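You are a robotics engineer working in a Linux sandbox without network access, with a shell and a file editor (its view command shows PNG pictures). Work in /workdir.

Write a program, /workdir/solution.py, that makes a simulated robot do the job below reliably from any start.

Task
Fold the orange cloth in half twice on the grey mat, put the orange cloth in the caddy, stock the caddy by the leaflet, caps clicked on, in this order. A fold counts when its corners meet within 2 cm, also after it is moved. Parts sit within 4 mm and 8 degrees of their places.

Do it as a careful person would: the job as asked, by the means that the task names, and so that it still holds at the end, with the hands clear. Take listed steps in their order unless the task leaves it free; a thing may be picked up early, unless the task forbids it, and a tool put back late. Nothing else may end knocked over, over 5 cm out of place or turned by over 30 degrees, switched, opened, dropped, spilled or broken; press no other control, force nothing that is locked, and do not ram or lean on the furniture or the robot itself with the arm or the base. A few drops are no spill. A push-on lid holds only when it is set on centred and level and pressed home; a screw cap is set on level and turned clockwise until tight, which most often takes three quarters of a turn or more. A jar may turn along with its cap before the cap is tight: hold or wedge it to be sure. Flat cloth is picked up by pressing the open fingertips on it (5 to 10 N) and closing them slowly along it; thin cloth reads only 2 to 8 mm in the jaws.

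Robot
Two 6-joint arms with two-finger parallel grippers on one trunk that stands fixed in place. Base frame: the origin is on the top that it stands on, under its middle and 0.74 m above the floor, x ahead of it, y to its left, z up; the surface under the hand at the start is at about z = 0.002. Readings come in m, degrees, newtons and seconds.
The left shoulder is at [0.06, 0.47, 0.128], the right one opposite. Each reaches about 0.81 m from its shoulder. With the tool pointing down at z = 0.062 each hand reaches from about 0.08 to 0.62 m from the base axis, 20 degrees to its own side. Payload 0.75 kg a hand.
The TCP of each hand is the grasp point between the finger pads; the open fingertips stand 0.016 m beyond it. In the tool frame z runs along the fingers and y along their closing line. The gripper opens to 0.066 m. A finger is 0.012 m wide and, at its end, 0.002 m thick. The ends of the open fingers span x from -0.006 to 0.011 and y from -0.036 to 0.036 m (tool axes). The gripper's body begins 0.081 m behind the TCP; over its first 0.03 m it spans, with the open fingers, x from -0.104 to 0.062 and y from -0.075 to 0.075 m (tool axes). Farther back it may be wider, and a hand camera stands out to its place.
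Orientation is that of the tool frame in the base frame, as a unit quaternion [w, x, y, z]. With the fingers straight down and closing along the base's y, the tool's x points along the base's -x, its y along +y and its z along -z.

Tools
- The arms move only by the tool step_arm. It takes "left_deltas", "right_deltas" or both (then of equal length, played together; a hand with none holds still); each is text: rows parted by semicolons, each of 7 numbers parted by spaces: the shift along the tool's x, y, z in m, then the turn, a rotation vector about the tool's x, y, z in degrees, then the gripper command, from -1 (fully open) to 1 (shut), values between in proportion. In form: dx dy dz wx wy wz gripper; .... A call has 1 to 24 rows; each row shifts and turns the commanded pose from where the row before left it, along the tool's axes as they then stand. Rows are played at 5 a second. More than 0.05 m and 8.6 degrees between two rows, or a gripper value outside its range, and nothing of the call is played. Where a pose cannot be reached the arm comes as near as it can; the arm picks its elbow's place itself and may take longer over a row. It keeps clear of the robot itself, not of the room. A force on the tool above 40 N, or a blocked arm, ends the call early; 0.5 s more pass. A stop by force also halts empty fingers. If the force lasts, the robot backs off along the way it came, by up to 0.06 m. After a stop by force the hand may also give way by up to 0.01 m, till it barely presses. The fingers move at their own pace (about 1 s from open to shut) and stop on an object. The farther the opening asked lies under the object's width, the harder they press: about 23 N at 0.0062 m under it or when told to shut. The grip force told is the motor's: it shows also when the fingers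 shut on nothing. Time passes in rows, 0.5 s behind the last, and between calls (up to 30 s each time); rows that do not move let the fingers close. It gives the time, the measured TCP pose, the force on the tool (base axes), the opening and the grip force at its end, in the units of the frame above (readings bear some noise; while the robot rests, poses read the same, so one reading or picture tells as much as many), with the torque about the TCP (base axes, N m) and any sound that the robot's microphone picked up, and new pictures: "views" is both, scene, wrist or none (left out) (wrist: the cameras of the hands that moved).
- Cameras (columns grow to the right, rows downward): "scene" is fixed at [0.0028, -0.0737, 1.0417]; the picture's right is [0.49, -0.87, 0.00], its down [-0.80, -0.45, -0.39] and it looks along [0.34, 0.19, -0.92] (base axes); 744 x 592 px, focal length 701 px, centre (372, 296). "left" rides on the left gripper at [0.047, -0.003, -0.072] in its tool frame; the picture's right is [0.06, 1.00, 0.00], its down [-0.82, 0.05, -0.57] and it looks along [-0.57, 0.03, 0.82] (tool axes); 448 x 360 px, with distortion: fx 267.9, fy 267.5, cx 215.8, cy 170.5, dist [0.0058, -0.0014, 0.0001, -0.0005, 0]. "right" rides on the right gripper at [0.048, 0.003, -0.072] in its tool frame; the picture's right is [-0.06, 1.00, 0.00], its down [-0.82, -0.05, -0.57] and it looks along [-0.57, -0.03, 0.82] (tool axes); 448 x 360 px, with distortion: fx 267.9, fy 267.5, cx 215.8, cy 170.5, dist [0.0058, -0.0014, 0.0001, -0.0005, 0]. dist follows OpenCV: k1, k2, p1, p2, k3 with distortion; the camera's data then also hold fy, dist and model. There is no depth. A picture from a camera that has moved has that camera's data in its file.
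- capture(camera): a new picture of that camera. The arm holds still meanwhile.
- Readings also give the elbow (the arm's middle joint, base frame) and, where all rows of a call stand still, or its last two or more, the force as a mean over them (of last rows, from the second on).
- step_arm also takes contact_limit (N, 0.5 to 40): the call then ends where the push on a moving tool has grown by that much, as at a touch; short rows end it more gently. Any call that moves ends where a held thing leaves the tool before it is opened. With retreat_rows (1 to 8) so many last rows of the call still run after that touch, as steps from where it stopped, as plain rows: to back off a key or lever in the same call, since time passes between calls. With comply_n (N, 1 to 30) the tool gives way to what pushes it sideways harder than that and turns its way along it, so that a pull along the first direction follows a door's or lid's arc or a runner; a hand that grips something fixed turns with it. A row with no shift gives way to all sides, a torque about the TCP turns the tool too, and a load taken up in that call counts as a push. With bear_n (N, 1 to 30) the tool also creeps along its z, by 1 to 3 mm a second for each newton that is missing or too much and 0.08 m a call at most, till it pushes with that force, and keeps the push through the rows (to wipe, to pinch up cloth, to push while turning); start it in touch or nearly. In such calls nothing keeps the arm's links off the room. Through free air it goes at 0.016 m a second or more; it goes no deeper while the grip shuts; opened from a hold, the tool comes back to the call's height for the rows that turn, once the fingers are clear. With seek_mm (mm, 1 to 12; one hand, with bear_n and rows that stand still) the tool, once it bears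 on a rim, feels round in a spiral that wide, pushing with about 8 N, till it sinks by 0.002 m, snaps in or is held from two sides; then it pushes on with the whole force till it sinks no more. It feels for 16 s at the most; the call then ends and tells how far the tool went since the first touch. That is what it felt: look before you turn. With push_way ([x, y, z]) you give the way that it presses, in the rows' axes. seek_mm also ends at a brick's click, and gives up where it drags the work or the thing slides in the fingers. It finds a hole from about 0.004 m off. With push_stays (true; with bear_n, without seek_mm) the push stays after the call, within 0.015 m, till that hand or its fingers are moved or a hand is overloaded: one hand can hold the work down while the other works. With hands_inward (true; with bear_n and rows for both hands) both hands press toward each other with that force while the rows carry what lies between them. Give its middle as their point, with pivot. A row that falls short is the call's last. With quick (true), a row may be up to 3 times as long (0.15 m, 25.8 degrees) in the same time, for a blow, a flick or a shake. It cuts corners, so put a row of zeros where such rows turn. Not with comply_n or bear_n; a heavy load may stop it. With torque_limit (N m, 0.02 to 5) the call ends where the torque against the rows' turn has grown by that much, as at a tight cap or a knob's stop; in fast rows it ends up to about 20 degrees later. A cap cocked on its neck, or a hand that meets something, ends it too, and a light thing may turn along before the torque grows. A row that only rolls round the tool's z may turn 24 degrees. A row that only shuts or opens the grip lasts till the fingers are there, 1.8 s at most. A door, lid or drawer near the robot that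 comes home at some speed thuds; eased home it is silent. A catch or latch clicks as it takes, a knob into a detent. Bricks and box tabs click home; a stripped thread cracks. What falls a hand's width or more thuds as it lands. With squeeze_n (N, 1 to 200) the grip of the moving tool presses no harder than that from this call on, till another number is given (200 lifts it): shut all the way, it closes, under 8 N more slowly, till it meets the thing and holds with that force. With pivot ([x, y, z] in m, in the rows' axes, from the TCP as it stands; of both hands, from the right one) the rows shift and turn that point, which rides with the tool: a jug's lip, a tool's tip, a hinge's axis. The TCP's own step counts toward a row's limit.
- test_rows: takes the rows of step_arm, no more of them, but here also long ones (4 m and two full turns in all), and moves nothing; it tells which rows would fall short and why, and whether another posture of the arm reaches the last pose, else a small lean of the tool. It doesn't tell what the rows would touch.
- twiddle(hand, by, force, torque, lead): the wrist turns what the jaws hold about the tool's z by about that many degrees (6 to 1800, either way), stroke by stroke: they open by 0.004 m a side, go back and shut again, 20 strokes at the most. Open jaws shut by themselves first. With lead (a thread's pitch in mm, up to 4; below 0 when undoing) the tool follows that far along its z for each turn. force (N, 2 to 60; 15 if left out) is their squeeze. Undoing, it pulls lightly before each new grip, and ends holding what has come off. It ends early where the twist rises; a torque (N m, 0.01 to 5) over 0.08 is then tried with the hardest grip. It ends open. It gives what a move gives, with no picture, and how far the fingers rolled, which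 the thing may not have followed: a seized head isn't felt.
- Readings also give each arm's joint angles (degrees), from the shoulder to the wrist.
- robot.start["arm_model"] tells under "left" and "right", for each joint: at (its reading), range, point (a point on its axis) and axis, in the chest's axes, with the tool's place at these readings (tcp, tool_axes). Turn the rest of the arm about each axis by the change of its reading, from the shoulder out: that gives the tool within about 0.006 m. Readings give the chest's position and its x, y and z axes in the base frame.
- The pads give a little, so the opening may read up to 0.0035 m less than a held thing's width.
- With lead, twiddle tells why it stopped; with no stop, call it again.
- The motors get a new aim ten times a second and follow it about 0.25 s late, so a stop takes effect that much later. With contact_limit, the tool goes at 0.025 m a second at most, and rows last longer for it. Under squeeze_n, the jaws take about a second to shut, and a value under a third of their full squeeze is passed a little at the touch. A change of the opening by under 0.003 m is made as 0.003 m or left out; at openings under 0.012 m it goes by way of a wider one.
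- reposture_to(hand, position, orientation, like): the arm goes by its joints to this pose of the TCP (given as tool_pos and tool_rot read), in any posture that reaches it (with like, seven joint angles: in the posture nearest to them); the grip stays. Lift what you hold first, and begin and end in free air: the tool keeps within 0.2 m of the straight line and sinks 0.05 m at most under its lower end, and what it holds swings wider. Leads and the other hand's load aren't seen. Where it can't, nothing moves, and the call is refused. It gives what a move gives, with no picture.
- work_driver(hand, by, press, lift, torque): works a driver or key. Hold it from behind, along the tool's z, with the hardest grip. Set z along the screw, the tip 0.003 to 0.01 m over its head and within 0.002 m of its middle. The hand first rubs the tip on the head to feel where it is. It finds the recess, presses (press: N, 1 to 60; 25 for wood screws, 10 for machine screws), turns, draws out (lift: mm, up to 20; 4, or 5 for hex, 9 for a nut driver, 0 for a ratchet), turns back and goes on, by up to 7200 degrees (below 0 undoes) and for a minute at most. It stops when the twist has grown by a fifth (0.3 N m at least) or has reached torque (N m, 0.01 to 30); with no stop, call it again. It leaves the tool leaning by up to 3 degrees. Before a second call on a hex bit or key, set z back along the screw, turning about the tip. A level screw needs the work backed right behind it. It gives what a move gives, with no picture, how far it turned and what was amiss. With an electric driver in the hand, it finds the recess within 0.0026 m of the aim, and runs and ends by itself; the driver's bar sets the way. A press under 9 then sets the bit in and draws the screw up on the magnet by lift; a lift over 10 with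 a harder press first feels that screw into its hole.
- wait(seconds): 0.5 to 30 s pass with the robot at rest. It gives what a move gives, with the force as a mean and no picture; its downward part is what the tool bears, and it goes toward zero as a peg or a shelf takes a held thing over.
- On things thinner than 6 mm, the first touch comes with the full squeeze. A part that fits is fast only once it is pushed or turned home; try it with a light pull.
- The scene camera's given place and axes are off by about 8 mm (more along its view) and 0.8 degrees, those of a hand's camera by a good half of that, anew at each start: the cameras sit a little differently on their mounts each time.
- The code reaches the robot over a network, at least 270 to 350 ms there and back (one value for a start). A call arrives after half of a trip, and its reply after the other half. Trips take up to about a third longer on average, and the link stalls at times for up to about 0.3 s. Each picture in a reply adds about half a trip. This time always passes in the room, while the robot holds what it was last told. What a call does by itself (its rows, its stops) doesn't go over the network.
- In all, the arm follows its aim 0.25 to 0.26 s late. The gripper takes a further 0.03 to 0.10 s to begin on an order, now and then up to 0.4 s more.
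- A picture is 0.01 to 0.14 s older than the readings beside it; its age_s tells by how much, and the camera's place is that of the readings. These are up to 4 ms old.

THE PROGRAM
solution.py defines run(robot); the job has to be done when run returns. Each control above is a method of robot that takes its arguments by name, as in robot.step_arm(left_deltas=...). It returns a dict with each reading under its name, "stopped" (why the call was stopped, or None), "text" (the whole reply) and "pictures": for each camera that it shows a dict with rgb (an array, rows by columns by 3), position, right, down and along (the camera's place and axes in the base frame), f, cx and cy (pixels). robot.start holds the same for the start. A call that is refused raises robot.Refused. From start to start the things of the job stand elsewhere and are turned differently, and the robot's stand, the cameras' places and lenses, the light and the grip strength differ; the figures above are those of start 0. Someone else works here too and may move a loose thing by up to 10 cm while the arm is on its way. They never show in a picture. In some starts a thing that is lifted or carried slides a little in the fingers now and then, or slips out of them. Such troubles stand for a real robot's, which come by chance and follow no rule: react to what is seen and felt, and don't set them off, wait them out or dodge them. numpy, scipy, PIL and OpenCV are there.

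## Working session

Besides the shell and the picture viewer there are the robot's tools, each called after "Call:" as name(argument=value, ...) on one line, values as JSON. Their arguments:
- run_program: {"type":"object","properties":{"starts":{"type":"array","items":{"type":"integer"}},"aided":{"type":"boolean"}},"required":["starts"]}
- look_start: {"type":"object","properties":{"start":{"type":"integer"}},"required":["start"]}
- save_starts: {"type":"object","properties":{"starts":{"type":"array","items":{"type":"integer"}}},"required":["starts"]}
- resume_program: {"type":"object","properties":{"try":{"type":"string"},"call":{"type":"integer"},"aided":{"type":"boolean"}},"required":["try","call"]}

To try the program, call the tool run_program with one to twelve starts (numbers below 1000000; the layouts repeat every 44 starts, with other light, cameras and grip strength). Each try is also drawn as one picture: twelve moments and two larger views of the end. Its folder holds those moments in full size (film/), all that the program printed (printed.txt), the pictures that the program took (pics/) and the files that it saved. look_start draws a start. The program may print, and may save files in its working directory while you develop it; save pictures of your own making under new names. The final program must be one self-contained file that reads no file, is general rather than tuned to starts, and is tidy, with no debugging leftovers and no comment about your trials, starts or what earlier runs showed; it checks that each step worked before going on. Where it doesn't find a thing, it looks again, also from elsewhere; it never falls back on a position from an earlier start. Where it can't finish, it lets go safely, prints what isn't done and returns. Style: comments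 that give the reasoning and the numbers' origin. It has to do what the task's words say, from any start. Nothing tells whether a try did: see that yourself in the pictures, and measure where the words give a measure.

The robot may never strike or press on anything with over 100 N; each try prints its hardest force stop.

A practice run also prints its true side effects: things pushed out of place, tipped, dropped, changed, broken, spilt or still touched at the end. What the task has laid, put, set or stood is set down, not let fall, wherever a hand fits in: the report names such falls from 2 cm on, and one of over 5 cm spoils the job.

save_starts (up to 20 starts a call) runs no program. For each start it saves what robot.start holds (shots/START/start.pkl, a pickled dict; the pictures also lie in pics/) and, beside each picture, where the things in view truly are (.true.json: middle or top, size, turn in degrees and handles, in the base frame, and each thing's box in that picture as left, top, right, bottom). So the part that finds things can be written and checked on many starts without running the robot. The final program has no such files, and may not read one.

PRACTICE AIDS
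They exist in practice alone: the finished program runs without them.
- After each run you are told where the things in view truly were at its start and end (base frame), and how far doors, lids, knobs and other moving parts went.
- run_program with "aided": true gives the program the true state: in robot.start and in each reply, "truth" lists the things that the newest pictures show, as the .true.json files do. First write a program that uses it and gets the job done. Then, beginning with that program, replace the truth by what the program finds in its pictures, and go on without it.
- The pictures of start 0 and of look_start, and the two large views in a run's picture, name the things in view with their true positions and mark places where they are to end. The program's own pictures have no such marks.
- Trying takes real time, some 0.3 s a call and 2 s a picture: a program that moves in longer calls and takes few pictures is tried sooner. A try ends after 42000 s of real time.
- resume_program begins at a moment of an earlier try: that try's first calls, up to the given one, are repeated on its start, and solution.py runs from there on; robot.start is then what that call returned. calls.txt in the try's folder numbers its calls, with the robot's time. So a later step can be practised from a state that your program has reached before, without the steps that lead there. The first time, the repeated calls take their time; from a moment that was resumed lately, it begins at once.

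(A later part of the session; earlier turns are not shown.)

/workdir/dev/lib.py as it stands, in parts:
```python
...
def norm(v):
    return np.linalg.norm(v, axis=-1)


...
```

View /workdir/dev/v/a.png

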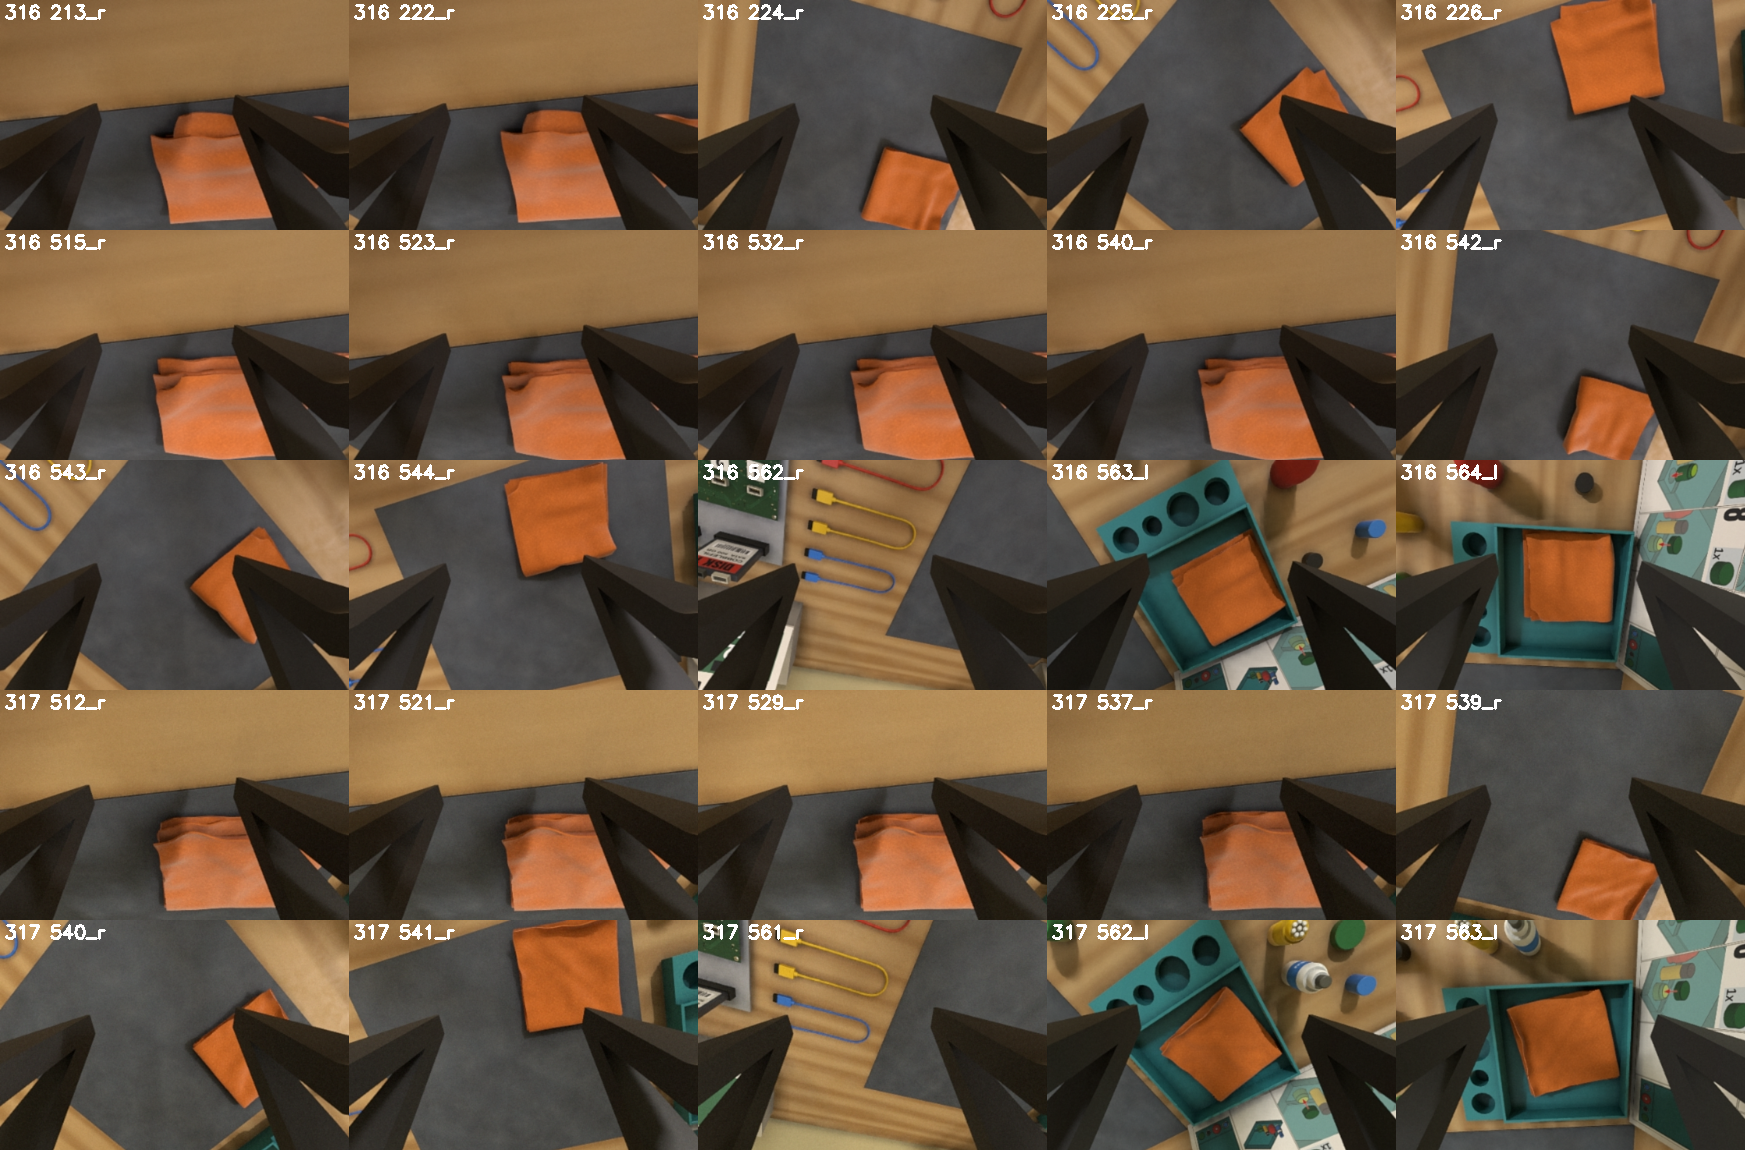

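```bash
cd /workdir && grep -l "rub(" dev/x*.py | tr '\n' ' '; for f in $(ls -t dev/x*.py | head -8); do if grep -q "rub(" $f; then echo "--- $f"; cut -c1-200 $f | head -40; fi; done; for r in 176 177 184 186; do echo "run $r"; for d in runs/${r}_*; do grep -hiE "tray|T_" $d/dbg.txt | head -2 | cut -c1-120; done | head -6; done; grep -h "patted\|^laid" runs/184_start19[0-3]/dbg.txt | cut -c1-200 | head -14
```

```text
dev/x39.py dev/x59.py dev/x60.py dev/x62.py dev/x63.py dev/x64.py --- dev/x64.py
def true_pairs(arms):
    f=dbg_shift(arms);c=np.array([f(q) for q in dbg_truth('orange cloth')['own_corners']])[REL['k']];return {'far':(c[0],c[1]),'near':(c[3],c[2])}
def corner_view(arms,room,corner,way,tag):
    arms.jaws['right']=FULL_OPENING
    for k,(lean,h) in enumerate(((-12,.045),(10,.045))):
        poses=(looking_at(corner+toward(way)*.012,way+t,lean,h) for t in (0,-10,10,-20,20,-30,30))
        pose=next((p for p in poses if reachable('right',*p) and room.clearance(p,FULL_OPENING)>.012),None)
        if not pose:continue
        arms.move('right',*([(pose[0]+UP*.015,pose[1])] if not k else []),pose,look=True);dbg_snap(arms,tag+str(k));LOG[-1][1]['_end']=(tag,k,corner,way,true_pairs(arms)[tag])
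def even_up(arms,room):
    sheet=look_at_cloth(arms);dbg_look(arms,sheet,1)
    if not .48<sheet.area<.62:return
    frame=sheet.frame(FOLD_WAY)+UP*MAT_TOP;along,across=strip_axes(frame);dbg_rel(arms,'start',heading(across))
    ends={'far':(frame[2],along),'near':(frame[1],-along)};good=0
    for k in range(8):
        end=['far','near'][k%2];corner,inw=ends[end]
        corner_view(arms,room,corner,heading(across+inw),end)
        up,lo=true_pairs(arms)[end];d=at_height(lo-up,0)+across*.002
        if True:
            good+=1
            if good==2:break
            continue
        good=0;tip=at_height(up+(across+inw)*.02,CLOTH_Z)
        st=best_stance(room,{'right':[(abs(t)/3,tip,(heading(across+inw)+t,l,0)) for t in range(-60,61,20) for l in LEANS]},0,(0,.05))
        rub(arms,'right',st['right'],0,2,d*1.25+unit(d)*.002);dbg_rel(arms,end)
def main(robot):
    arms = Arms(robot, World());room=Room(arms.world);views = survey(arms);dbg_save("survey", arms)
    find_loose(arms, room, [view for view in views if view.side == HAND][:len(SURVEY)])
    if dbg_name().endswith('_28'):
        for name, *place in LEAFLET:stock(arms, room, name, place)
        return
    sheet = flatten(arms, room, itertools.count())
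    sheet = carry_out(arms, room, sheet, fold_first, is_flat, lambda s:dbg('## OK' if is_strip(s) else '## STOP strip') or .45<s.area<.62);MORE[0]=1
    sheet = carry_out(arms, room, sheet, fold_second, is_strip, is_packet)
    MORE[0]=0
    carry_out(arms, room, sheet, stow, is_packet, lambda stowed: is_stowed(stowed, room.world))
--- dev/x63.py
def true_pairs(arms):
    f=dbg_shift(arms);c=np.array([f(q) for q in dbg_truth('orange cloth')['own_corners']])[REL['k']];return {'far':(c[0],c[1]),'near':(c[3],c[2])}
def corner_view(arms,room,corner,way,tag):
    arms.jaws['right']=FULL_OPENING
    for k,(lean,h) in enumerate(((-12,.045),(10,.045),(28,.04))):
        poses=(looking_at(corner+toward(way)*.012,way+t,lean,h) for t in (0,-10,10,-20,20,-30,30))
        pose=next((p for p in poses if reachable('right',*p) and room.clearance(p,FULL_OPENING)>.012),None)
        if not pose:continue
        arms.move('right',*([(pose[0]+UP*.015,pose[1])] if not k else []),pose,look=True);dbg_snap(arms,tag+str(k));LOG[-1][1]['_end']=(tag,k,corner,way,true_pairs(arms)[tag])
def even_up(arms,room):
    sheet=look_at_cloth(arms);dbg_look(arms,sheet,1)
    if not .48<sheet.area<.62:return
    frame=sheet.frame(FOLD_WAY)+UP*MAT_TOP;along,across=strip_axes(frame);dbg_rel(arms,'start',heading(across))
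    ends={'far':(frame[2],along),'near':(frame[1],-along)};good=0
    for k in range(8):
        end=['far','near'][k%2];corner,inw=ends[end]
        corner_view(arms,room,corner,heading(across+inw),end)
        up,lo=true_pairs(arms)[end];d=at_height(lo-up,0)+across*.002
        if norm(d)<.0045 or k>5:
            good+=1
            if good==2:break
            continue
        good=0;tip=at_height(up+(across+inw)*.02,CLOTH_Z)
        st=best_stance(room,{'right':[(abs(t)/3,tip,(heading(across+inw)+t,l,0)) for t in range(-60,61,20) for l in LEANS]},0,(0,.05))
        rub(arms,'right',st['right'],0,2,d*1.25+unit(d)*.002);dbg_rel(arms,end)
def main(robot):
    arms = Arms(robot, World());room=Room(arms.world);views = survey(arms);dbg_save("survey", arms)
    find_loose(arms, room, [view for view in views if view.side == HAND][:len(SURVEY)])
    sheet = flatten(arms, room, itertools.count())
    sheet = carry_out(arms, room, sheet, fold_first, is_flat, is_strip)
    sheet = carry_out(arms, room, sheet, fold_second, is_strip, is_packet)
    carry_out(arms, room, sheet, stow, is_packet, lambda stowed: is_stowed(stowed, room.world))
--- dev/x62.py
def corner_view(arms,room,corner,way,tag):
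    poses=(looking_at(corner+toward(way)*.012,way+t,10,.045) for t in (0,-10,10,-20,20,-30,30))
    pose=next(p for p in poses if reachable('right',*p) and room.clearance(p,FULL_OPENING)>.012)
    arms.jaws['right']=FULL_OPENING;arms.move('right',(pose[0]+UP*.03,pose[1]));arms.look({'right':pose});dbg_snap(arms,tag);LOG[-1][1]['_end']=(tag,corner,way)
def true_pairs(arms):
    f=dbg_shift(arms);c=np.array([f(q) for q in dbg_truth('orange cloth')['own_corners']])[REL['k']];return {'far':(c[0],c[1]),'near':(c[3],c[2])}
def main(robot):
    arms,_=dbg_resume(robot);room=Room(arms.world)
    sheet=look_at_cloth(arms);frame=sheet.frame(FOLD_WAY)+UP*MAT_TOP;along,across=strip_axes(frame);dbg_rel(arms,'start',heading(across))
    ends={'far':(frame[2],along),'near':(frame[1],-along)}
    for k in range(3):
        for end,(corner,inw) in ends.items():
            corner_view(arms,room,corner,heading(across+inw),end)
            up,lo=true_pairs(arms)[end];d=at_height(lo-up,0)
            if norm(d)<.004:continue
            tip=at_height(up+(across+inw)*.024,CLOTH_Z)
            st=best_stance(room,{'right':[(abs(t)/3,tip,(heading(across+inw)+t,l,0)) for t in range(-60,61,20) for l in LEANS]},0,(0,.05))
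            rub(arms,'right',st['right'],0,2,d*1.2+unit(d)*.003);dbg_rel(arms,end)
    sheet=look_at_cloth(arms);dbg_look(arms,sheet,1)
run 176
## tray
sheet tray 0.261 [152, 138, 136, 140] [12, 2, 1, 3] MIS 14 unseen 0 fur 0
## tray
sheet tray 0.261 [146, 145, 137, 139] [5, 5, 4, 7] MIS 12 unseen 0 fur 0
## tray
sheet tray 0.271 [145, 143, 143, 146] [7, 2, 6, 4] MIS 14 unseen 0 fur 0
run 177
## tray
sheet tray 0.264 [148, 140, 138, 144] [6, 5, 4, 9] MIS 13 unseen 0 fur 0
## tray
sheet tray 0.259 [145, 139, 140, 139] [4, 4, 3, 8] MIS 17 unseen 0 fur 0
## tray
sheet tray 0.269 [143, 148, 143, 140] [4, 9, 3, 2] MIS 17 unseen 0 fur 0
run 184
## tray
sheet tray 0.251 [143, 142, 128, 141] [4, 3, 2, 2] MIS 23 unseen 0 fur 0
## tray
sheet tray 0.265 [145, 145, 139, 142] [7, 4, 4, 11] MIS 11 unseen 0 fur 0
## tray
sheet tray 0.262 [142, 143, 141, 139] [4, 2, 3, 1] MIS 10 unseen 0 fur 0
run 186
## tray
sheet tray 0.271 [159, 146, 132, 146] [17, 5, 5, 3] MIS 17 unseen 0 fur 0
## tray
sheet tray 0.267 [149, 143, 137, 143] [6, 4, 5, 4] MIS 8 unseen 0 fur 0
## tray
sheet tray 0.261 [145, 144, 135, 143] [4, 6, 5, 4] MIS 13 unseen 0 fur 0
laid with [0.0022, 0.0026] [[-5.8, 3.1, 1.5], [-6.6, 0.8, 2.1]]
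laid with [0.0022, 0.0022] [[2.9, -10.1, -1.2], [-2.5, -1.1, 3.0]]
rel patted [[-1, -110, 19], [-16, -115, 40], [2, -139, 3], [6, -135, 9]]
laid with [0.0019, 0.0019] [[-3.3, -2.4, 1.1], [0.3, 8.7, 1.4]]
laid with [0.0022, 0.0022] [[2.7, -8.5, 1.0], [-5.2, -5.6, 2.3]]
rel patted [[8, -129, 10], [11, -116, 11], [2, -139, 3], [5, -129, 5]]
laid with [0.0021, 0.0024] [[-4.4, 3.1, 3.2], [-4.9, -1.0, 0.6]]
laid with [0.0024, 0.0024] [[-1.8, 4.7, -0.4], [-0.9, -0.2, 3.7]]
rel patted [[5, -125, 10], [9, -120, 11], [3, -138, 3], [5, -142, 5]]
```

```bash
cd /workdir && cut -c1-220 dev/x59.py | head -30; echo; cut -c1-220 dev/x60.py | head -30; for d in runs/1[5-8][0-9]_*; do if [ -f $d/dbg.txt ] && [ $(grep -c "^sheet tray" $d/dbg.txt) -ge 1 ]; then n=$(sed -n '/^sheet tray/,$p' $d/dbg.txt | grep -c "^rel pat"); if [ $n -ge 1 ]; then echo $d; sed -n '/^sheet tray/,$p' $d/dbg.txt | grep "^rel" | head -2 | cut -c1-110; fi; fi; done | head -60
```

```text
import inspect
ORDER=[None]
def layers(arms,tag):
    arms.robot.capture(camera='scene');t=dbg_truth('orange cloth');c=np.array(t['own_corners']);d=c.mean(0)-t['centre'];h=heading(d)
    if ORDER[0] is None:
        o=np.argsort(c[:,2]);b=o[0]
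        ORDER[0]=o
    x=np.c_[c@toward(h+45),c@toward(h-45),c[:,2]][ORDER[0]]*1e3
    dbg('LAY',tag,'h%d'%wrap(h+180),'m%d'%norm(x[:,None]-x).max(),str((x-x[0])[1:].round().astype(int).tolist()).replace(' ',''))
def stow2(arms, room, sheet, path, first=DRAW_Z, step=0.01):
    _, free, _, closed = sheet.frame(FOLD_WAY)
    trail, tray = heading(closed - free), room.world.point("caddy", TRAY_MIDDLE)
    inward = 90 + wrap(heading(room.world.pose("caddy")[1][:, 0]), 90)
    choices = [(2 * abs(off), at_height(closed - toward(trail) * 0.018, MAT_TOP), (trail + off + 90 * flip, lean, 9 * flip))
               for flip in (1, -1) for off in (0, -12, -24, -36) for lean in LEANS]
    stops = [at_height(closed - toward(trail) * 0.03, first)]
    stops += [at_height(tray + rot_z(inward - 37) @ [ahead, left, 0], z) for ahead, left, z in path]
    for stance in good_stances(room, {"left": choices}, WIDE_NIP, (0, 0.05)):
        plan, lag = [stance], trail
        for before, tip in zip([stops[0], *stops], stops):
            s = at_height(tip - before, 0)
            lag += wrap(heading(s) - lag) * (1 - np.exp(-norm(s) / 0.12))
            plan.append(plan[-1] and carried(room, plan[-1], {"left": tip}, {"left": stance["left"][1][0] + lag - trail}))
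        dbg_plan(plan)
        if plan[-1]: break
    travel(arms, {"right": PARKED["right"]}); layers(arms,'start')
    if come_down(arms, sheet, stance, WIDE_NIP, 0.009):
        yaw, _, bank = stance["left"][1]
        if nip(arms, "left", toward(yaw + 90 * np.sign(bank)), 5):
            layers(arms,'nip')

ORDER=[None]
def layers(arms,tag):
    arms.robot.capture(camera='scene');t=dbg_truth('orange cloth');c=np.array(t['own_corners']);d=c.mean(0)-t['centre'];h=heading(d)
    if ORDER[0] is None:ORDER[0]=np.argsort(c[:,2])
    x=np.c_[c@toward(h+45),c@toward(h-45),c[:,2]][ORDER[0]]*1e3
    dbg('LAY',tag,'h%d'%wrap(h+180),'m%d'%norm(x[:,None]-x).max(),str((x-x[0])[1:].round().astype(int).tolist()).replace(' ',''))
def main(robot):
    arms, extra = dbg_resume(robot); room=Room(arms.world)
    sheet=look_at_cloth(arms,True); layers(arms,dbg_name())
    _, free, _, closed = sheet.frame(FOLD_WAY); h=heading(free-closed); u,v=toward(h+45),toward(h-45)
    for k in range(3):
        arms.jaws['left']=FULL_OPENING
        poses=(looking_at(at_height(free-u*.008-v*.02,.012),heading(-u)+t,0,.085) for t in (0,-15,-30,-45,-60))
        pose=next(p for p in poses if reachable('left',*p) and room.clearance(p,FULL_OPENING)>.012)
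        travel(arms,{'left':pose},look=True);dbg_snap(arms,'hem','left')
        try:dbg('LAY edges',np.round(np.array(end_edges(arms.view('left'),free,u,-v))*1e3,1))
        except Trouble as e:dbg('LAY',e)
        if k==2:break
        st=best_stance(room,{'left':[(0,at_height(free-u*.04-v*.035,.008),(y,0,0)) for y in range(0,360,20)]},0,(0,.05));dbg_plan([st])
        arms.jaws['left']=0;travel(arms,raised(st,.06));rub(arms,'left',st['left'],0,2,u*0.009);travel(arms,PARKED);layers(arms,'rub')
```

```bash
cd /workdir && cmp solution.py dev/final_190.py && echo same && wc -l solution.py && grep -n "DBG\|open(\|imwrite\|truth" solution.py | head
```

```text
same
2807 solution.py
```

Call:
run_program(starts=[326,327,328,329,330,331,332,333,334,335])

```text
start 326: the program ran to its end; ended at 939 s after 377 calls; force stops 0; side effects: none; picture: runs/191_start326/film.png
truly, at the start (base frame, m): orange cloth middle [0.396, -0.167, 0.018], its own corners [[0.287, -0.156, 0.003], [0.351, -0.202, 0.003], [0.452, -0.263, 0.004], [0.459, -0.04, 0.004]], 40% lying open; grey mat top [0.375, -0.145, 0.002], turned -90.0 degrees; caddy top [0.39, 0.202, 0.005], turned 2.0 degrees; white spray bottle middle [0.208, 0.289, 0.048], turned -142.0 degrees; red air blower middle [0.247, 0.454, 0.059], turned 37.0 degrees; yellow swab tube middle [0.282, 0.337, 0.039], turned -176.0 degrees; green putty pot middle [0.119, 0.102, 0.022], turned 179.0 degrees; blue bottle cap middle [0.377, 0.333, 0.015], turned 95.0 degrees; black tube cap middle [0.425, 0.337, 0.009], turned 18.0 degrees; green pot lid middle [0.415, 0.394, 0.008], turned -75.0 degrees; blue data lead middle [0.427, -0.453, 0.002]; blue data plug middle [0.403, -0.545, 0.004],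 turned 90.0 degrees; yellow data lead middle [0.33, -0.453, 0.002]; yellow data plug middle [0.354, -0.545, 0.004], turned 90.0 degrees; blue data plug middle [0.451, -0.545, 0.004], turned 90.0 degrees; leaflet middle [0.621, 0.302, 0.133], turned -86.0 degrees
truly, at the end (base frame, m): orange cloth middle [0.392, 0.22, 0.009], its own corners [[0.33, 0.146, 0.012], [0.345, 0.143, 0.012], [0.336, 0.148, 0.006], [0.336, 0.147, 0.01]], 26% lying open; grey mat top [0.375, -0.145, 0.002], turned -90.0 degrees; caddy top [0.39, 0.202, 0.005], turned 2.0 degrees; white spray bottle middle [0.323, 0.075, 0.054], turned -152.0 degrees; red air blower middle [0.376, 0.078, 0.065], turned 82.0 degrees; yellow swab tube middle [0.425, 0.078, 0.044], turned 17.0 degrees; green putty pot middle [0.467, 0.079, 0.028], turned 67.0 degrees; blue bottle cap middle [0.323, 0.075, 0.093], turned -10.0 degrees; black tube cap middle [0.425, 0.078, 0.083], turned 90.0 degrees; green pot lid middle [0.467, 0.079, 0.05], turned 102.0 degrees; yellow data lead middle [0.33, -0.453, 0.002]; red data lead middle [0.233, -0.453, 0.002]; yellow data plug middle [0.306, -0.545, 0.004], turned 90.0 degrees; red data plug middle [0.257, -0.545, 0.004], turned 90.0 degrees; yellow data plug middle [0.354, -0.545, 0.004], turned 90.0 degrees; blue data lead middle [0.427, -0.453, 0.002]

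start 327: the program ran to its end; ended at 1174 s after 483 calls; force stops 0; side effects: none; picture: runs/191_start327/film.png
truly, at the start (base frame, m): orange cloth middle [0.435, -0.107, 0.019], its own corners [[0.325, -0.107, 0.003], [0.399, -0.138, 0.003], [0.526, -0.192, 0.005], [0.466, 0.023, 0.004]], 38% lying open; grey mat top [0.375, -0.145, 0.002], turned -90.0 degrees; caddy top [0.446, 0.2, 0.004], turned -90.0 degrees; white spray bottle middle [0.115, 0.132, 0.048], turned 97.0 degrees; red air blower middle [0.319, 0.417, 0.059], turned -75.0 degrees; yellow swab tube middle [0.143, 0.303, 0.039], turned 50.0 degrees; green putty pot middle [0.108, -0.019, 0.022], turned 48.0 degrees; blue bottle cap middle [0.404, 0.346, 0.015], turned 163.0 degrees; black tube cap middle [0.237, 0.303, 0.009], turned -169.0 degrees; green pot lid middle [0.232, 0.108, 0.008], turned 13.0 degrees; teal cleaning caddy middle [0.415, 0.2, 0.017], turned -90.0 degrees; leaflet middle [0.646, 0.323, 0.133], turned -91.0 degrees
truly, at the end (base frame, m): orange cloth middle [0.448, 0.216, 0.009], its own corners [[0.392, 0.141, 0.013], [0.4, 0.145, 0.021], [0.395, 0.14, 0.005], [0.394, 0.142, 0.007]], 25% lying open; grey mat top [0.375, -0.145, 0.002], turned -90.0 degrees; caddy top [0.446, 0.2, 0.004], turned -90.0 degrees; white spray bottle middle [0.32, 0.271, 0.052], turned 140.0 degrees; red air blower middle [0.32, 0.219, 0.063], turned -117.0 degrees; yellow swab tube middle [0.322, 0.171, 0.043], turned -154.0 degrees; green putty pot middle [0.32, 0.128, 0.026], turned 29.0 degrees; blue bottle cap middle [0.32, 0.271, 0.091], turned -152.0 degrees; black tube cap middle [0.322, 0.171, 0.081], turned -85.0 degrees; green pot lid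 middle [0.32, 0.128, 0.048], turned -55.0 degrees; red data lead middle [0.233, -0.453, 0.002]; yellow data lead middle [0.33, -0.453, 0.002]; red data plug middle [0.257, -0.545, 0.004], turned 90.0 degrees; yellow data plug middle [0.306, -0.545, 0.004], turned 90.0 degrees; yellow data plug middle [0.354, -0.545, 0.004], turned 90.0 degrees; blue data lead middle [0.427, -0.453, 0.002]

start 328: the program ran to its end; ended at 890 s after 366 calls; force stops 0; side effects: none; picture: runs/191_start328/film.png
truly, at the start (base frame, m): orange cloth middle [0.406, -0.162, 0.02], its own corners [[0.323, -0.11, 0.014], [0.352, -0.193, 0.003], [0.465, -0.26, 0.003], [0.397, -0.066, 0.013]], 24% lying open; grey mat top [0.375, -0.145, 0.002], turned -90.0 degrees; caddy top [0.378, 0.129, 0.005], turned 176.0 degrees; white spray bottle middle [0.226, 0.288, 0.048], turned -45.0 degrees; red air blower middle [0.444, 0.436, 0.059], turned -68.0 degrees; yellow swab tube middle [0.158, 0.289, 0.039], turned -140.0 degrees; green putty pot middle [0.235, 0.105, 0.022], turned -75.0 degrees; blue bottle cap middle [0.382, 0.44, 0.015], turned -82.0 degrees; black tube cap middle [0.262, 0.422, 0.009], turned -176.0 degrees; green pot lid middle [0.126, 0.128, 0.008], turned 170.0 degrees; teal cleaning caddy middle [0.38, 0.16, 0.018], turned 176.0 degrees; leaflet middle [0.632, 0.334, 0.133], turned -88.0 degrees
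truly, at the end (base frame, m): orange cloth middle [0.376, 0.143, 0.01], its own corners [[0.318, 0.071, 0.009], [0.316, 0.071, 0.016], [0.322, 0.068, 0.016], [0.319, 0.071, 0.007]], 26% lying open; grey mat top [0.375, -0.145, 0.002], turned -90.0 degrees; caddy top [0.378, 0.129, 0.005], turned 176.0 degrees; white spray bottle middle [0.456, 0.25, 0.052], turned -45.0 degrees; red air blower middle [0.404, 0.254, 0.063], turned -85.0 degrees; yellow swab tube middle [0.356, 0.257, 0.043], turned -86.0 degrees; green putty pot middle [0.314, 0.259, 0.026], turned -70.0 degrees; blue bottle cap middle [0.456, 0.25, 0.091], turned 107.0 degrees; black tube cap middle [0.356, 0.258, 0.081], turned -169.0 degrees; green pot lid middle [0.314, 0.259, 0.048], turned -106.0 degrees; red data lead middle [0.233, -0.453, 0.002]; yellow data lead middle [0.33, -0.453, 0.002]; red data plug middle [0.257, -0.545, 0.004], turned 90.0 degrees; yellow data plug middle [0.306, -0.545, 0.004], turned 90.0 degrees; red data plug middle [0.209, -0.545, 0.004], turned 90.0 degrees; yellow data plug middle [0.354, -0.545, 0.004], turned 90.0 degrees

start 329: the program ran to its end; ended at 814 s after 333 calls; force stops 0; side effects: none; picture: runs/191_start329/film.png
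truly, at the start (base frame, m): orange cloth middle [0.415, -0.088, 0.021], its own corners [[0.305, -0.079, 0.007], [0.384, -0.112, 0.003], [0.509, -0.155, 0.006], [0.432, 0.033, 0.004]], 32% lying open; grey mat top [0.375, -0.145, 0.002], turned -90.0 degrees; caddy top [0.446, 0.2, 0.004], turned -90.0 degrees; white spray bottle middle [0.042, 0.115, 0.048], turned -133.0 degrees; red air blower middle [0.095, 0.044, 0.059], turned -104.0 degrees; yellow swab tube middle [0.243, 0.449, 0.039], turned -31.0 degrees; green putty pot middle [0.156, 0.165, 0.022], turned -165.0 degrees; blue bottle cap middle [0.49, 0.343, 0.015], turned 59.0 degrees; black tube cap middle [0.365, 0.344, 0.009], turned 130.0 degrees; green pot lid middle [0.246, 0.211, 0.008], turned -58.0 degrees; teal cleaning caddy middle [0.415, 0.2, 0.017], turned -90.0 degrees; leaflet middle [0.644, 0.285, 0.133], turned -90.0 degrees
truly, at the end (base frame, m): orange cloth middle [0.442, 0.224, 0.009], its own corners [[0.372, 0.153, 0.009], [0.382, 0.149, 0.011], [0.38, 0.159, 0.005], [0.38, 0.162, 0.007]], 27% lying open; grey mat top [0.375, -0.145, 0.002], turned -90.0 degrees; white spray bottle middle [0.322, 0.272, 0.052], turned 152.0 degrees; red air blower middle [0.32, 0.221, 0.063], turned -142.0 degrees; yellow swab tube middle [0.322, 0.172, 0.043], turned 64.0 degrees; green putty pot middle [0.322, 0.131, 0.026], turned -154.0 degrees; black tube cap middle [0.322, 0.172, 0.081], turned -56.0 degrees; green pot lid middle [0.322, 0.131, 0.048], turned 15.0 degrees; red data lead middle [0.233, -0.453, 0.002]; yellow data lead middle [0.33, -0.453, 0.002]; red data plug middle [0.257, -0.545, 0.004], turned 90.0 degrees; yellow data plug middle [0.306, -0.545, 0.004],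 turned 90.0 degrees; red data plug middle [0.209, -0.545, 0.004], turned 90.0 degrees; yellow data plug middle [0.354, -0.545, 0.004], turned 90.0 degrees; blue data lead middle [0.427, -0.453, 0.002]; blue data plug middle [0.403, -0.545, 0.004], turned 90.0 degrees

start 330: the program ran to its end; ended at 1070 s after 433 calls; force stops 0; side effects: none; picture: runs/191_start330/film.png
truly, at the start (base frame, m): orange cloth middle [0.4, -0.085, 0.019], its own corners [[0.295, -0.094, 0.004], [0.365, -0.125, 0.003], [0.479, -0.175, 0.006], [0.427, 0.052, 0.003]], 40% lying open; grey mat top [0.375, -0.045, 0.002], turned -90.0 degrees; caddy top [0.446, 0.3, 0.004], turned -90.0 degrees; white spray bottle middle [0.238, 0.288, 0.048], turned 30.0 degrees; red air blower middle [0.23, 0.567, 0.059], turned 24.0 degrees; yellow swab tube middle [0.096, 0.287, 0.039], turned 71.0 degrees; green putty pot middle [0.085, 0.108, 0.022], turned 5.0 degrees; blue bottle cap middle [0.385, 0.491, 0.015], turned -77.0 degrees; black tube cap middle [0.31, 0.539, 0.009], turned 39.0 degrees; green pot lid middle [0.49, 0.49, 0.008], turned 139.0 degrees; blue data plug middle [0.403, -0.445, 0.004], turned 90.0 degrees; yellow data plug middle [0.354, -0.445, 0.004], turned 90.0 degrees; blue data plug middle [0.451, -0.445, 0.004], turned 90.0 degrees; yellow data plug middle [0.306, -0.445, 0.004], turned 90.0 degrees; blue data lead middle [0.427, -0.353, 0.002]; yellow data lead middle [0.33, -0.353, 0.002]
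truly, at the end (base frame, m): orange cloth middle [0.444, 0.318, 0.008], its own corners [[0.391, 0.242, 0.007], [0.39, 0.244, 0.015], [0.39, 0.242, 0.016], [0.397, 0.238, 0.02]], 26% lying open; grey mat top [0.375, -0.045, 0.002], turned -90.0 degrees; caddy top [0.445, 0.3, 0.004], turned -90.0 degrees; white spray bottle middle [0.32, 0.371, 0.052], turned 59.0 degrees; red air blower middle [0.318, 0.319, 0.063], turned -57.0 degrees; yellow swab tube middle [0.321, 0.272, 0.043], turned -117.0 degrees; green putty pot middle [0.321, 0.228, 0.026], turned -50.0 degrees; blue bottle cap middle [0.32, 0.371, 0.091], turned -98.0 degrees; black tube cap middle [0.321, 0.272, 0.081], turned -64.0 degrees; green pot lid middle [0.321, 0.228, 0.048], turned 17.0 degrees; red data plug middle [0.257, -0.444, 0.004], turned 82.0 degrees; yellow data plug middle [0.306, -0.445, 0.004], turned 90.0 degrees; red data plug middle [0.207, -0.444, 0.004], turned 103.0 degrees; yellow data plug middle [0.354, -0.445, 0.004], turned 90.0 degrees; teal cleaning caddy middle [0.414, 0.3, 0.017], turned -90.0 degrees; yellow data lead middle [0.33, -0.353, 0.002]

start 331: the program ran to its end; ended at 825 s after 357 calls; force stops 0; side effects: none; picture: runs/191_start331/film.png
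truly, at the start (base frame, m): orange cloth middle [0.387, -0.221, 0.021], its own corners [[0.296, -0.166, 0.003], [0.341, -0.241, 0.003], [0.479, -0.316, 0.005], [0.442, -0.118, 0.004]], 33% lying open; caddy top [0.446, 0.15, 0.004], turned -90.0 degrees; white spray bottle middle [0.235, 0.143, 0.048], turned 94.0 degrees; red air blower middle [0.121, 0.349, 0.059], turned -39.0 degrees; yellow swab tube middle [0.249, 0.086, 0.039], turned -57.0 degrees; green putty pot middle [0.14, -0.036, 0.022], turned -171.0 degrees; blue bottle cap middle [0.495, 0.307, 0.015], turned 98.0 degrees; black tube cap middle [0.242, 0.312, 0.009], turned -45.0 degrees; green pot lid middle [0.156, 0.124, 0.008], turned -100.0 degrees; teal cleaning caddy middle [0.415, 0.15, 0.017], turned -90.0 degrees; blue data lead middle [0.427, -0.503, 0.002]; yellow data lead middle [0.33, -0.503, 0.002]; blue data plug middle [0.403, -0.595, 0.004], turned 90.0 degrees; yellow data plug middle [0.354, -0.595, 0.004], turned 90.0 degrees; blue data plug middle [0.451, -0.595, 0.004], turned 90.0 degrees; leaflet middle [0.644, 0.235, 0.133], turned -90.0 degrees
truly, at the end (base frame, m): orange cloth middle [0.449, 0.161, 0.008], its own corners [[0.401, 0.08, 0.006], [0.401, 0.081, 0.013], [0.405, 0.08, 0.015], [0.404, 0.08, 0.005]], 26% lying open; grey mat top [0.375, -0.195, 0.002], turned -90.0 degrees; caddy top [0.446, 0.15, 0.004], turned -90.0 degrees; white spray bottle middle [0.32, 0.221, 0.052], turned 111.0 degrees; red air blower middle [0.32, 0.171, 0.063], turned -25.0 degrees; yellow swab tube middle [0.32, 0.121, 0.043], turned 95.0 degrees; green putty pot middle [0.322, 0.078, 0.026], turned 65.0 degrees; blue bottle cap middle [0.32, 0.221, 0.091], turned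 119.0 degrees; black tube cap middle [0.32, 0.121, 0.081], turned -108.0 degrees; green pot lid middle [0.322, 0.078, 0.048], turned -99.0 degrees; red data lead middle [0.233, -0.503, 0.002]; yellow data lead middle [0.33, -0.503, 0.002]; yellow data plug middle [0.306, -0.595, 0.004], turned 90.0 degrees; blue data lead middle [0.427, -0.503, 0.002]; yellow data plug middle [0.354, -0.595, 0.004], turned 90.0 degrees; blue data plug middle [0.403, -0.595, 0.004], turned 90.0 degrees

start 332: the program ran to its end; ended at 1187 s after 520 calls; force stops 2, the hardest at 56 N; side effects: none; picture: runs/191_start332/film.png
truly, at the start (base frame, m): orange cloth middle [0.419, -0.105, 0.02], its own corners [[0.315, -0.06, 0.003], [0.377, -0.124, 0.003], [0.514, -0.199, 0.006], [0.451, 0.004, 0.004]], 34% lying open; grey mat top [0.375, -0.145, 0.002], turned -90.0 degrees; caddy top [0.446, 0.2, 0.004], turned -90.0 degrees; white spray bottle middle [0.101, 0.123, 0.048], turned 175.0 degrees; red air blower middle [0.4, 0.495, 0.059], turned 74.0 degrees; yellow swab tube middle [0.196, 0.188, 0.039], turned -151.0 degrees; green putty pot middle [0.068, 0.228, 0.022], turned 15.0 degrees; blue bottle cap middle [0.461, 0.356, 0.015], turned -6.0 degrees; black tube cap middle [0.322, 0.469, 0.009], turned -165.0 degrees; green pot lid middle [0.169, 0.343, 0.008], turned 179.0 degrees; teal cleaning caddy middle [0.415, 0.2, 0.017], turned -90.0 degrees; leaflet middle [0.644, 0.285, 0.133], turned -90.0 degrees; yellow data lead middle [0.33, -0.453, 0.002]; blue data lead middle [0.427, -0.453, 0.002]
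truly, at the end (base frame, m): orange cloth middle [0.451, 0.211, 0.008], its own corners [[0.403, 0.127, 0.013], [0.408, 0.127, 0.013], [0.404, 0.136, 0.006], [0.399, 0.138, 0.007]], 27% lying open; grey mat top [0.375, -0.145, 0.002], turned -90.0 degrees; caddy top [0.446, 0.199, 0.004], turned -90.0 degrees; white spray bottle middle [0.32, 0.269, 0.052], turned -138.0 degrees; red air blower middle [0.321, 0.227, 0.066], turned 12.0 degrees; yellow swab tube middle [0.336, 0.465, 0.013], turned 94.0 degrees; green putty pot middle [0.068, 0.228, 0.022], turned 15.0 degrees; blue bottle cap middle [0.32, 0.269, 0.091], turned 22.0 degrees; black tube cap middle [0.344, 0.187, 0.039], turned 171.0 degrees; green pot lid middle [0.169, 0.343, 0.008], turned 179.0 degrees; red data lead middle [0.233, -0.453, 0.002]; yellow data lead middle [0.33, -0.453, 0.002]; red data plug middle [0.257, -0.545, 0.004], turned 90.0 degrees; yellow data plug middle [0.306, -0.545, 0.004], turned 90.0 degrees; red data plug middle [0.209, -0.545, 0.004], turned 90.0 degrees; yellow data plug middle [0.354, -0.545, 0.004], turned 90.0 degrees
Not done: black cap, pot, lid (the black cap is not in its place).

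start 333: the program ran to its end; ended at 1178 s after 463 calls; force stops 0; side effects: none; picture: runs/191_start333/film.png
truly, at the start (base frame, m): orange cloth middle [0.418, -0.052, 0.017], its own corners [[0.307, -0.045, 0.003], [0.373, -0.082, 0.003], [0.486, -0.145, 0.004], [0.466, 0.082, 0.005]], 41% lying open; grey mat top [0.375, -0.045, 0.002], turned -90.0 degrees; caddy top [0.446, 0.3, 0.004], turned -90.0 degrees; white spray bottle middle [0.458, 0.503, 0.048], turned 125.0 degrees; red air blower middle [0.074, 0.16, 0.059], turned -31.0 degrees; yellow swab tube middle [0.351, 0.542, 0.039], turned 156.0 degrees; green putty pot middle [0.241, 0.322, 0.022], turned -38.0 degrees; blue bottle cap middle [0.445, 0.437, 0.015], turned -36.0 degrees; black tube cap middle [0.378, 0.453, 0.009], turned -106.0 degrees; green pot lid middle [0.241, 0.423, 0.008], turned -31.0 degrees; teal cleaning caddy middle [0.415, 0.3, 0.017], turned -90.0 degrees; leaflet middle [0.644, 0.385, 0.133], turned -90.0 degrees; yellow data lead middle [0.33, -0.353, 0.002]; red data lead middle [0.233, -0.353, 0.002]; blue data lead middle [0.427, -0.353, 0.002]
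truly, at the end (base frame, m): orange cloth middle [0.452, 0.312, 0.008], its own corners [[0.406, 0.234, 0.018], [0.404, 0.233, 0.008], [0.402, 0.234, 0.009], [0.399, 0.237, 0.016]], 26% lying open; grey mat top [0.375, -0.045, 0.002], turned -90.0 degrees; caddy top [0.446, 0.3, 0.004], turned -90.0 degrees; white spray bottle middle [0.322, 0.371, 0.052], turned 99.0 degrees; red air blower middle [0.32, 0.32, 0.063], turned 7.0 degrees; yellow swab tube middle [0.322, 0.27, 0.043], turned -132.0 degrees; green putty pot middle [0.321, 0.23, 0.026], turned 61.0 degrees; blue bottle cap middle [0.322, 0.371, 0.091], turned -143.0 degrees; black tube cap middle [0.322, 0.27, 0.081], turned 113.0 degrees; green pot lid middle [0.321, 0.23, 0.048], turned -125.0 degrees; red data plug middle [0.257, -0.445, 0.004], turned 82.0 degrees; yellow data plug middle [0.306, -0.445, 0.004], turned 90.0 degrees; yellow data plug middle [0.354, -0.445, 0.004], turned 90.0 degrees; teal cleaning caddy middle [0.415, 0.3, 0.017], turned -90.0 degrees; yellow data lead middle [0.33, -0.353, 0.002]; red data lead middle [0.219, -0.353, 0.002]

start 334: the program ran to its end; ended at 849 s after 344 calls; force stops 0; side effects: none; picture: runs/191_start334/film.png
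truly, at the start (base frame, m): orange cloth middle [0.41, -0.164, 0.02], its own corners [[0.296, -0.158, 0.006], [0.368, -0.199, 0.003], [0.502, -0.23, 0.005], [0.457, -0.039, 0.004]], 33% lying open; grey mat top [0.375, -0.145, 0.002], turned -90.0 degrees; caddy top [0.446, 0.2, 0.004], turned -90.0 degrees; white spray bottle middle [0.21, 0.31, 0.048], turned -156.0 degrees; red air blower middle [0.145, 0.14, 0.059], turned -133.0 degrees; yellow swab tube middle [0.031, 0.17, 0.039], turned 147.0 degrees; green putty pot middle [0.238, 0.153, 0.022], turned 71.0 degrees; blue bottle cap middle [0.507, 0.447, 0.015], turned -132.0 degrees; black tube cap middle [0.127, 0.273, 0.009], turned 101.0 degrees; green pot lid middle [0.244, 0.389, 0.008], turned 141.0 degrees; teal cleaning caddy middle [0.415, 0.2, 0.017], turned -90.0 degrees; leaflet middle [0.646, 0.281, 0.133], turned -90.0 degrees
truly, at the end (base frame, m): orange cloth middle [0.44, 0.224, 0.009], its own corners [[0.396, 0.151, 0.01], [0.387, 0.149, 0.008], [0.378, 0.156, 0.005], [0.379, 0.158, 0.009]], 26% lying open; grey mat top [0.375, -0.145, 0.002], turned -90.0 degrees; caddy top [0.445, 0.201, 0.004], turned -90.0 degrees; white spray bottle middle [0.318, 0.272, 0.052], turned -147.0 degrees; red air blower middle [0.319, 0.221, 0.063], turned -111.0 degrees; yellow swab tube middle [0.321, 0.17, 0.043], turned -57.0 degrees; green putty pot middle [0.32, 0.13, 0.026], turned 19.0 degrees; blue bottle cap middle [0.318, 0.272, 0.091], turned -20.0 degrees; black tube cap middle [0.321, 0.17, 0.081], turned 92.0 degrees; green pot lid middle [0.32, 0.13, 0.048], turned 82.0 degrees; yellow data lead middle [0.33, -0.453, 0.002]; red data lead middle [0.233, -0.453, 0.002]; yellow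 data plug middle [0.306, -0.545, 0.004], turned 90.0 degrees; red data plug middle [0.257, -0.545, 0.004], turned 90.0 degrees; yellow data plug middle [0.354, -0.545, 0.004], turned 90.0 degrees; blue data lead middle [0.427, -0.453, 0.002]

start 335: the program ran to its end; ended at 801 s after 344 calls; force stops 0; side effects: none; picture: runs/191_start335/film.png
truly, at the start (base frame, m): orange cloth middle [0.399, -0.179, 0.021], its own corners [[0.29, -0.17, 0.003], [0.356, -0.221, 0.003], [0.517, -0.229, 0.005], [0.423, -0.075, 0.005]], 31% lying open; grey mat top [0.375, -0.195, 0.002], turned -90.0 degrees; caddy top [0.446, 0.15, 0.004], turned -90.0 degrees; white spray bottle middle [0.272, 0.295, 0.048], turned 31.0 degrees; red air blower middle [0.156, 0.067, 0.059], turned 109.0 degrees; yellow swab tube middle [0.194, 0.203, 0.039], turned 142.0 degrees; green putty pot middle [0.233, 0.03, 0.023], turned -34.0 degrees; blue bottle cap middle [0.443, 0.358, 0.015], turned 84.0 degrees; black tube cap middle [0.212, 0.356, 0.009], turned 93.0 degrees; green pot lid middle [0.438, 0.297, 0.008], turned -71.0 degrees; teal cleaning caddy middle [0.415, 0.15, 0.017], turned -90.0 degrees; leaflet middle [0.644, 0.235, 0.133], turned -90.0 degrees
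truly, at the end (base frame, m): orange cloth middle [0.442, 0.175, 0.009], its own corners [[0.385, 0.107, 0.007], [0.381, 0.099, 0.011], [0.387, 0.096, 0.013], [0.386, 0.107, 0.005]], 26% lying open; grey mat top [0.375, -0.195, 0.002], turned -90.0 degrees; caddy top [0.445, 0.152, 0.004], turned -90.0 degrees; white spray bottle middle [0.319, 0.223, 0.052], turned 26.0 degrees; red air blower middle [0.318, 0.172, 0.063], turned 125.0 degrees; yellow swab tube middle [0.321, 0.124, 0.043], turned 137.0 degrees; green putty pot middle [0.32, 0.082, 0.026], turned -26.0 degrees; blue bottle cap middle [0.319, 0.223, 0.091], turned 92.0 degrees; black tube cap middle [0.321, 0.124, 0.081], turned 48.0 degrees; green pot lid middle [0.32, 0.082, 0.048], turned -63.0 degrees; yellow data lead middle [0.33, -0.503, 0.002]; red data lead middle [0.233, -0.503, 0.002]; yellow data plug middle [0.306, -0.595, 0.004], turned 90.0 degrees; red data plug middle [0.257, -0.595, 0.004], turned 90.0 degrees; blue data lead middle [0.427, -0.503, 0.002]; yellow data plug middle [0.354, -0.595, 0.004], turned 90.0 degrees
```

```bash
cd /workdir && python - <<'E'
import numpy as np, itertools
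C={326:[[0.33,0.146,0.012],[0.345,0.143,0.012],[0.336,0.148,0.006],[0.336,0.147,0.01]],
327:[[0.392,0.141,0.013],[0.4,0.145,0.021],[0.395,0.14,0.005],[0.394,0.142,0.007]],
328:[[0.318,0.071,0.009],[0.316,0.071,0.016],[0.322,0.068,0.016],[0.319,0.071,0.007]],
329:[[0.372,0.153,0.009],[0.382,0.149,0.011],[0.38,0.159,0.005],[0.38,0.162,0.007]],
330:[[0.391,0.242,0.007],[0.39,0.244,0.015],[0.39,0.242,0.016],[0.397,0.238,0.02]],
331:[[0.401,0.08,0.006],[0.401,0.081,0.013],[0.405,0.08,0.015],[0.404,0.08,0.005]],
332:[[0.403,0.127,0.013],[0.408,0.127,0.013],[0.404,0.136,0.006],[0.399,0.138,0.007]],
333:[[0.406,0.234,0.018],[0.404,0.233,0.008],[0.402,0.234,0.009],[0.399,0.237,0.016]],
334:[[0.396,0.151,0.01],[0.387,0.149,0.008],[0.378,0.156,0.005],[0.379,0.158,0.009]],
335:[[0.385,0.107,0.007],[0.381,0.099,0.011],[0.387,0.096,0.013],[0.386,0.107,0.005]]}
for k,c in C.items():
    c=np.array(c); print(k, round(1000*max(np.linalg.norm(a-b) for a,b in itertools.combinations(c,2)),1))
E
cat runs/191_start332/printed.txt; ls runs/191_start332 runs/191_start332/film; ls runs/191_start332/pics | grep png | tail -5; grep -n -i "stop\|force" runs/191_start332/calls.txt | cut -c1-200 | tail -12; tail -3 runs/191_start332/calls.txt | cut -c1-250
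```

```text
326 15.3
327 17.5
328 9.9
329 13.7
330 14.9
331 10.0
332 15.4
333 10.2
334 19.3
335 13.6
Not done: black cap, pot, lid (the black cap is not in its place).
runs/191_start332:
calls.txt
film
film.png
pics
printed.txt
solution.py

runs/191_start332/film:
00_0s.png
01_47s.png
02_85s.png
03_132s.png
04_197s.png
05_280s.png
06_391s.png
07_543s.png
08_746s.png
09_875s.png
10_1023s.png
11_1187s.png
568_left.png
569_left.png
570_left.png
571_left.png
573_left.png
518 1178.8 s step_arm
519 1184.4 s step_arm
520 1186.7 s step_arm
```

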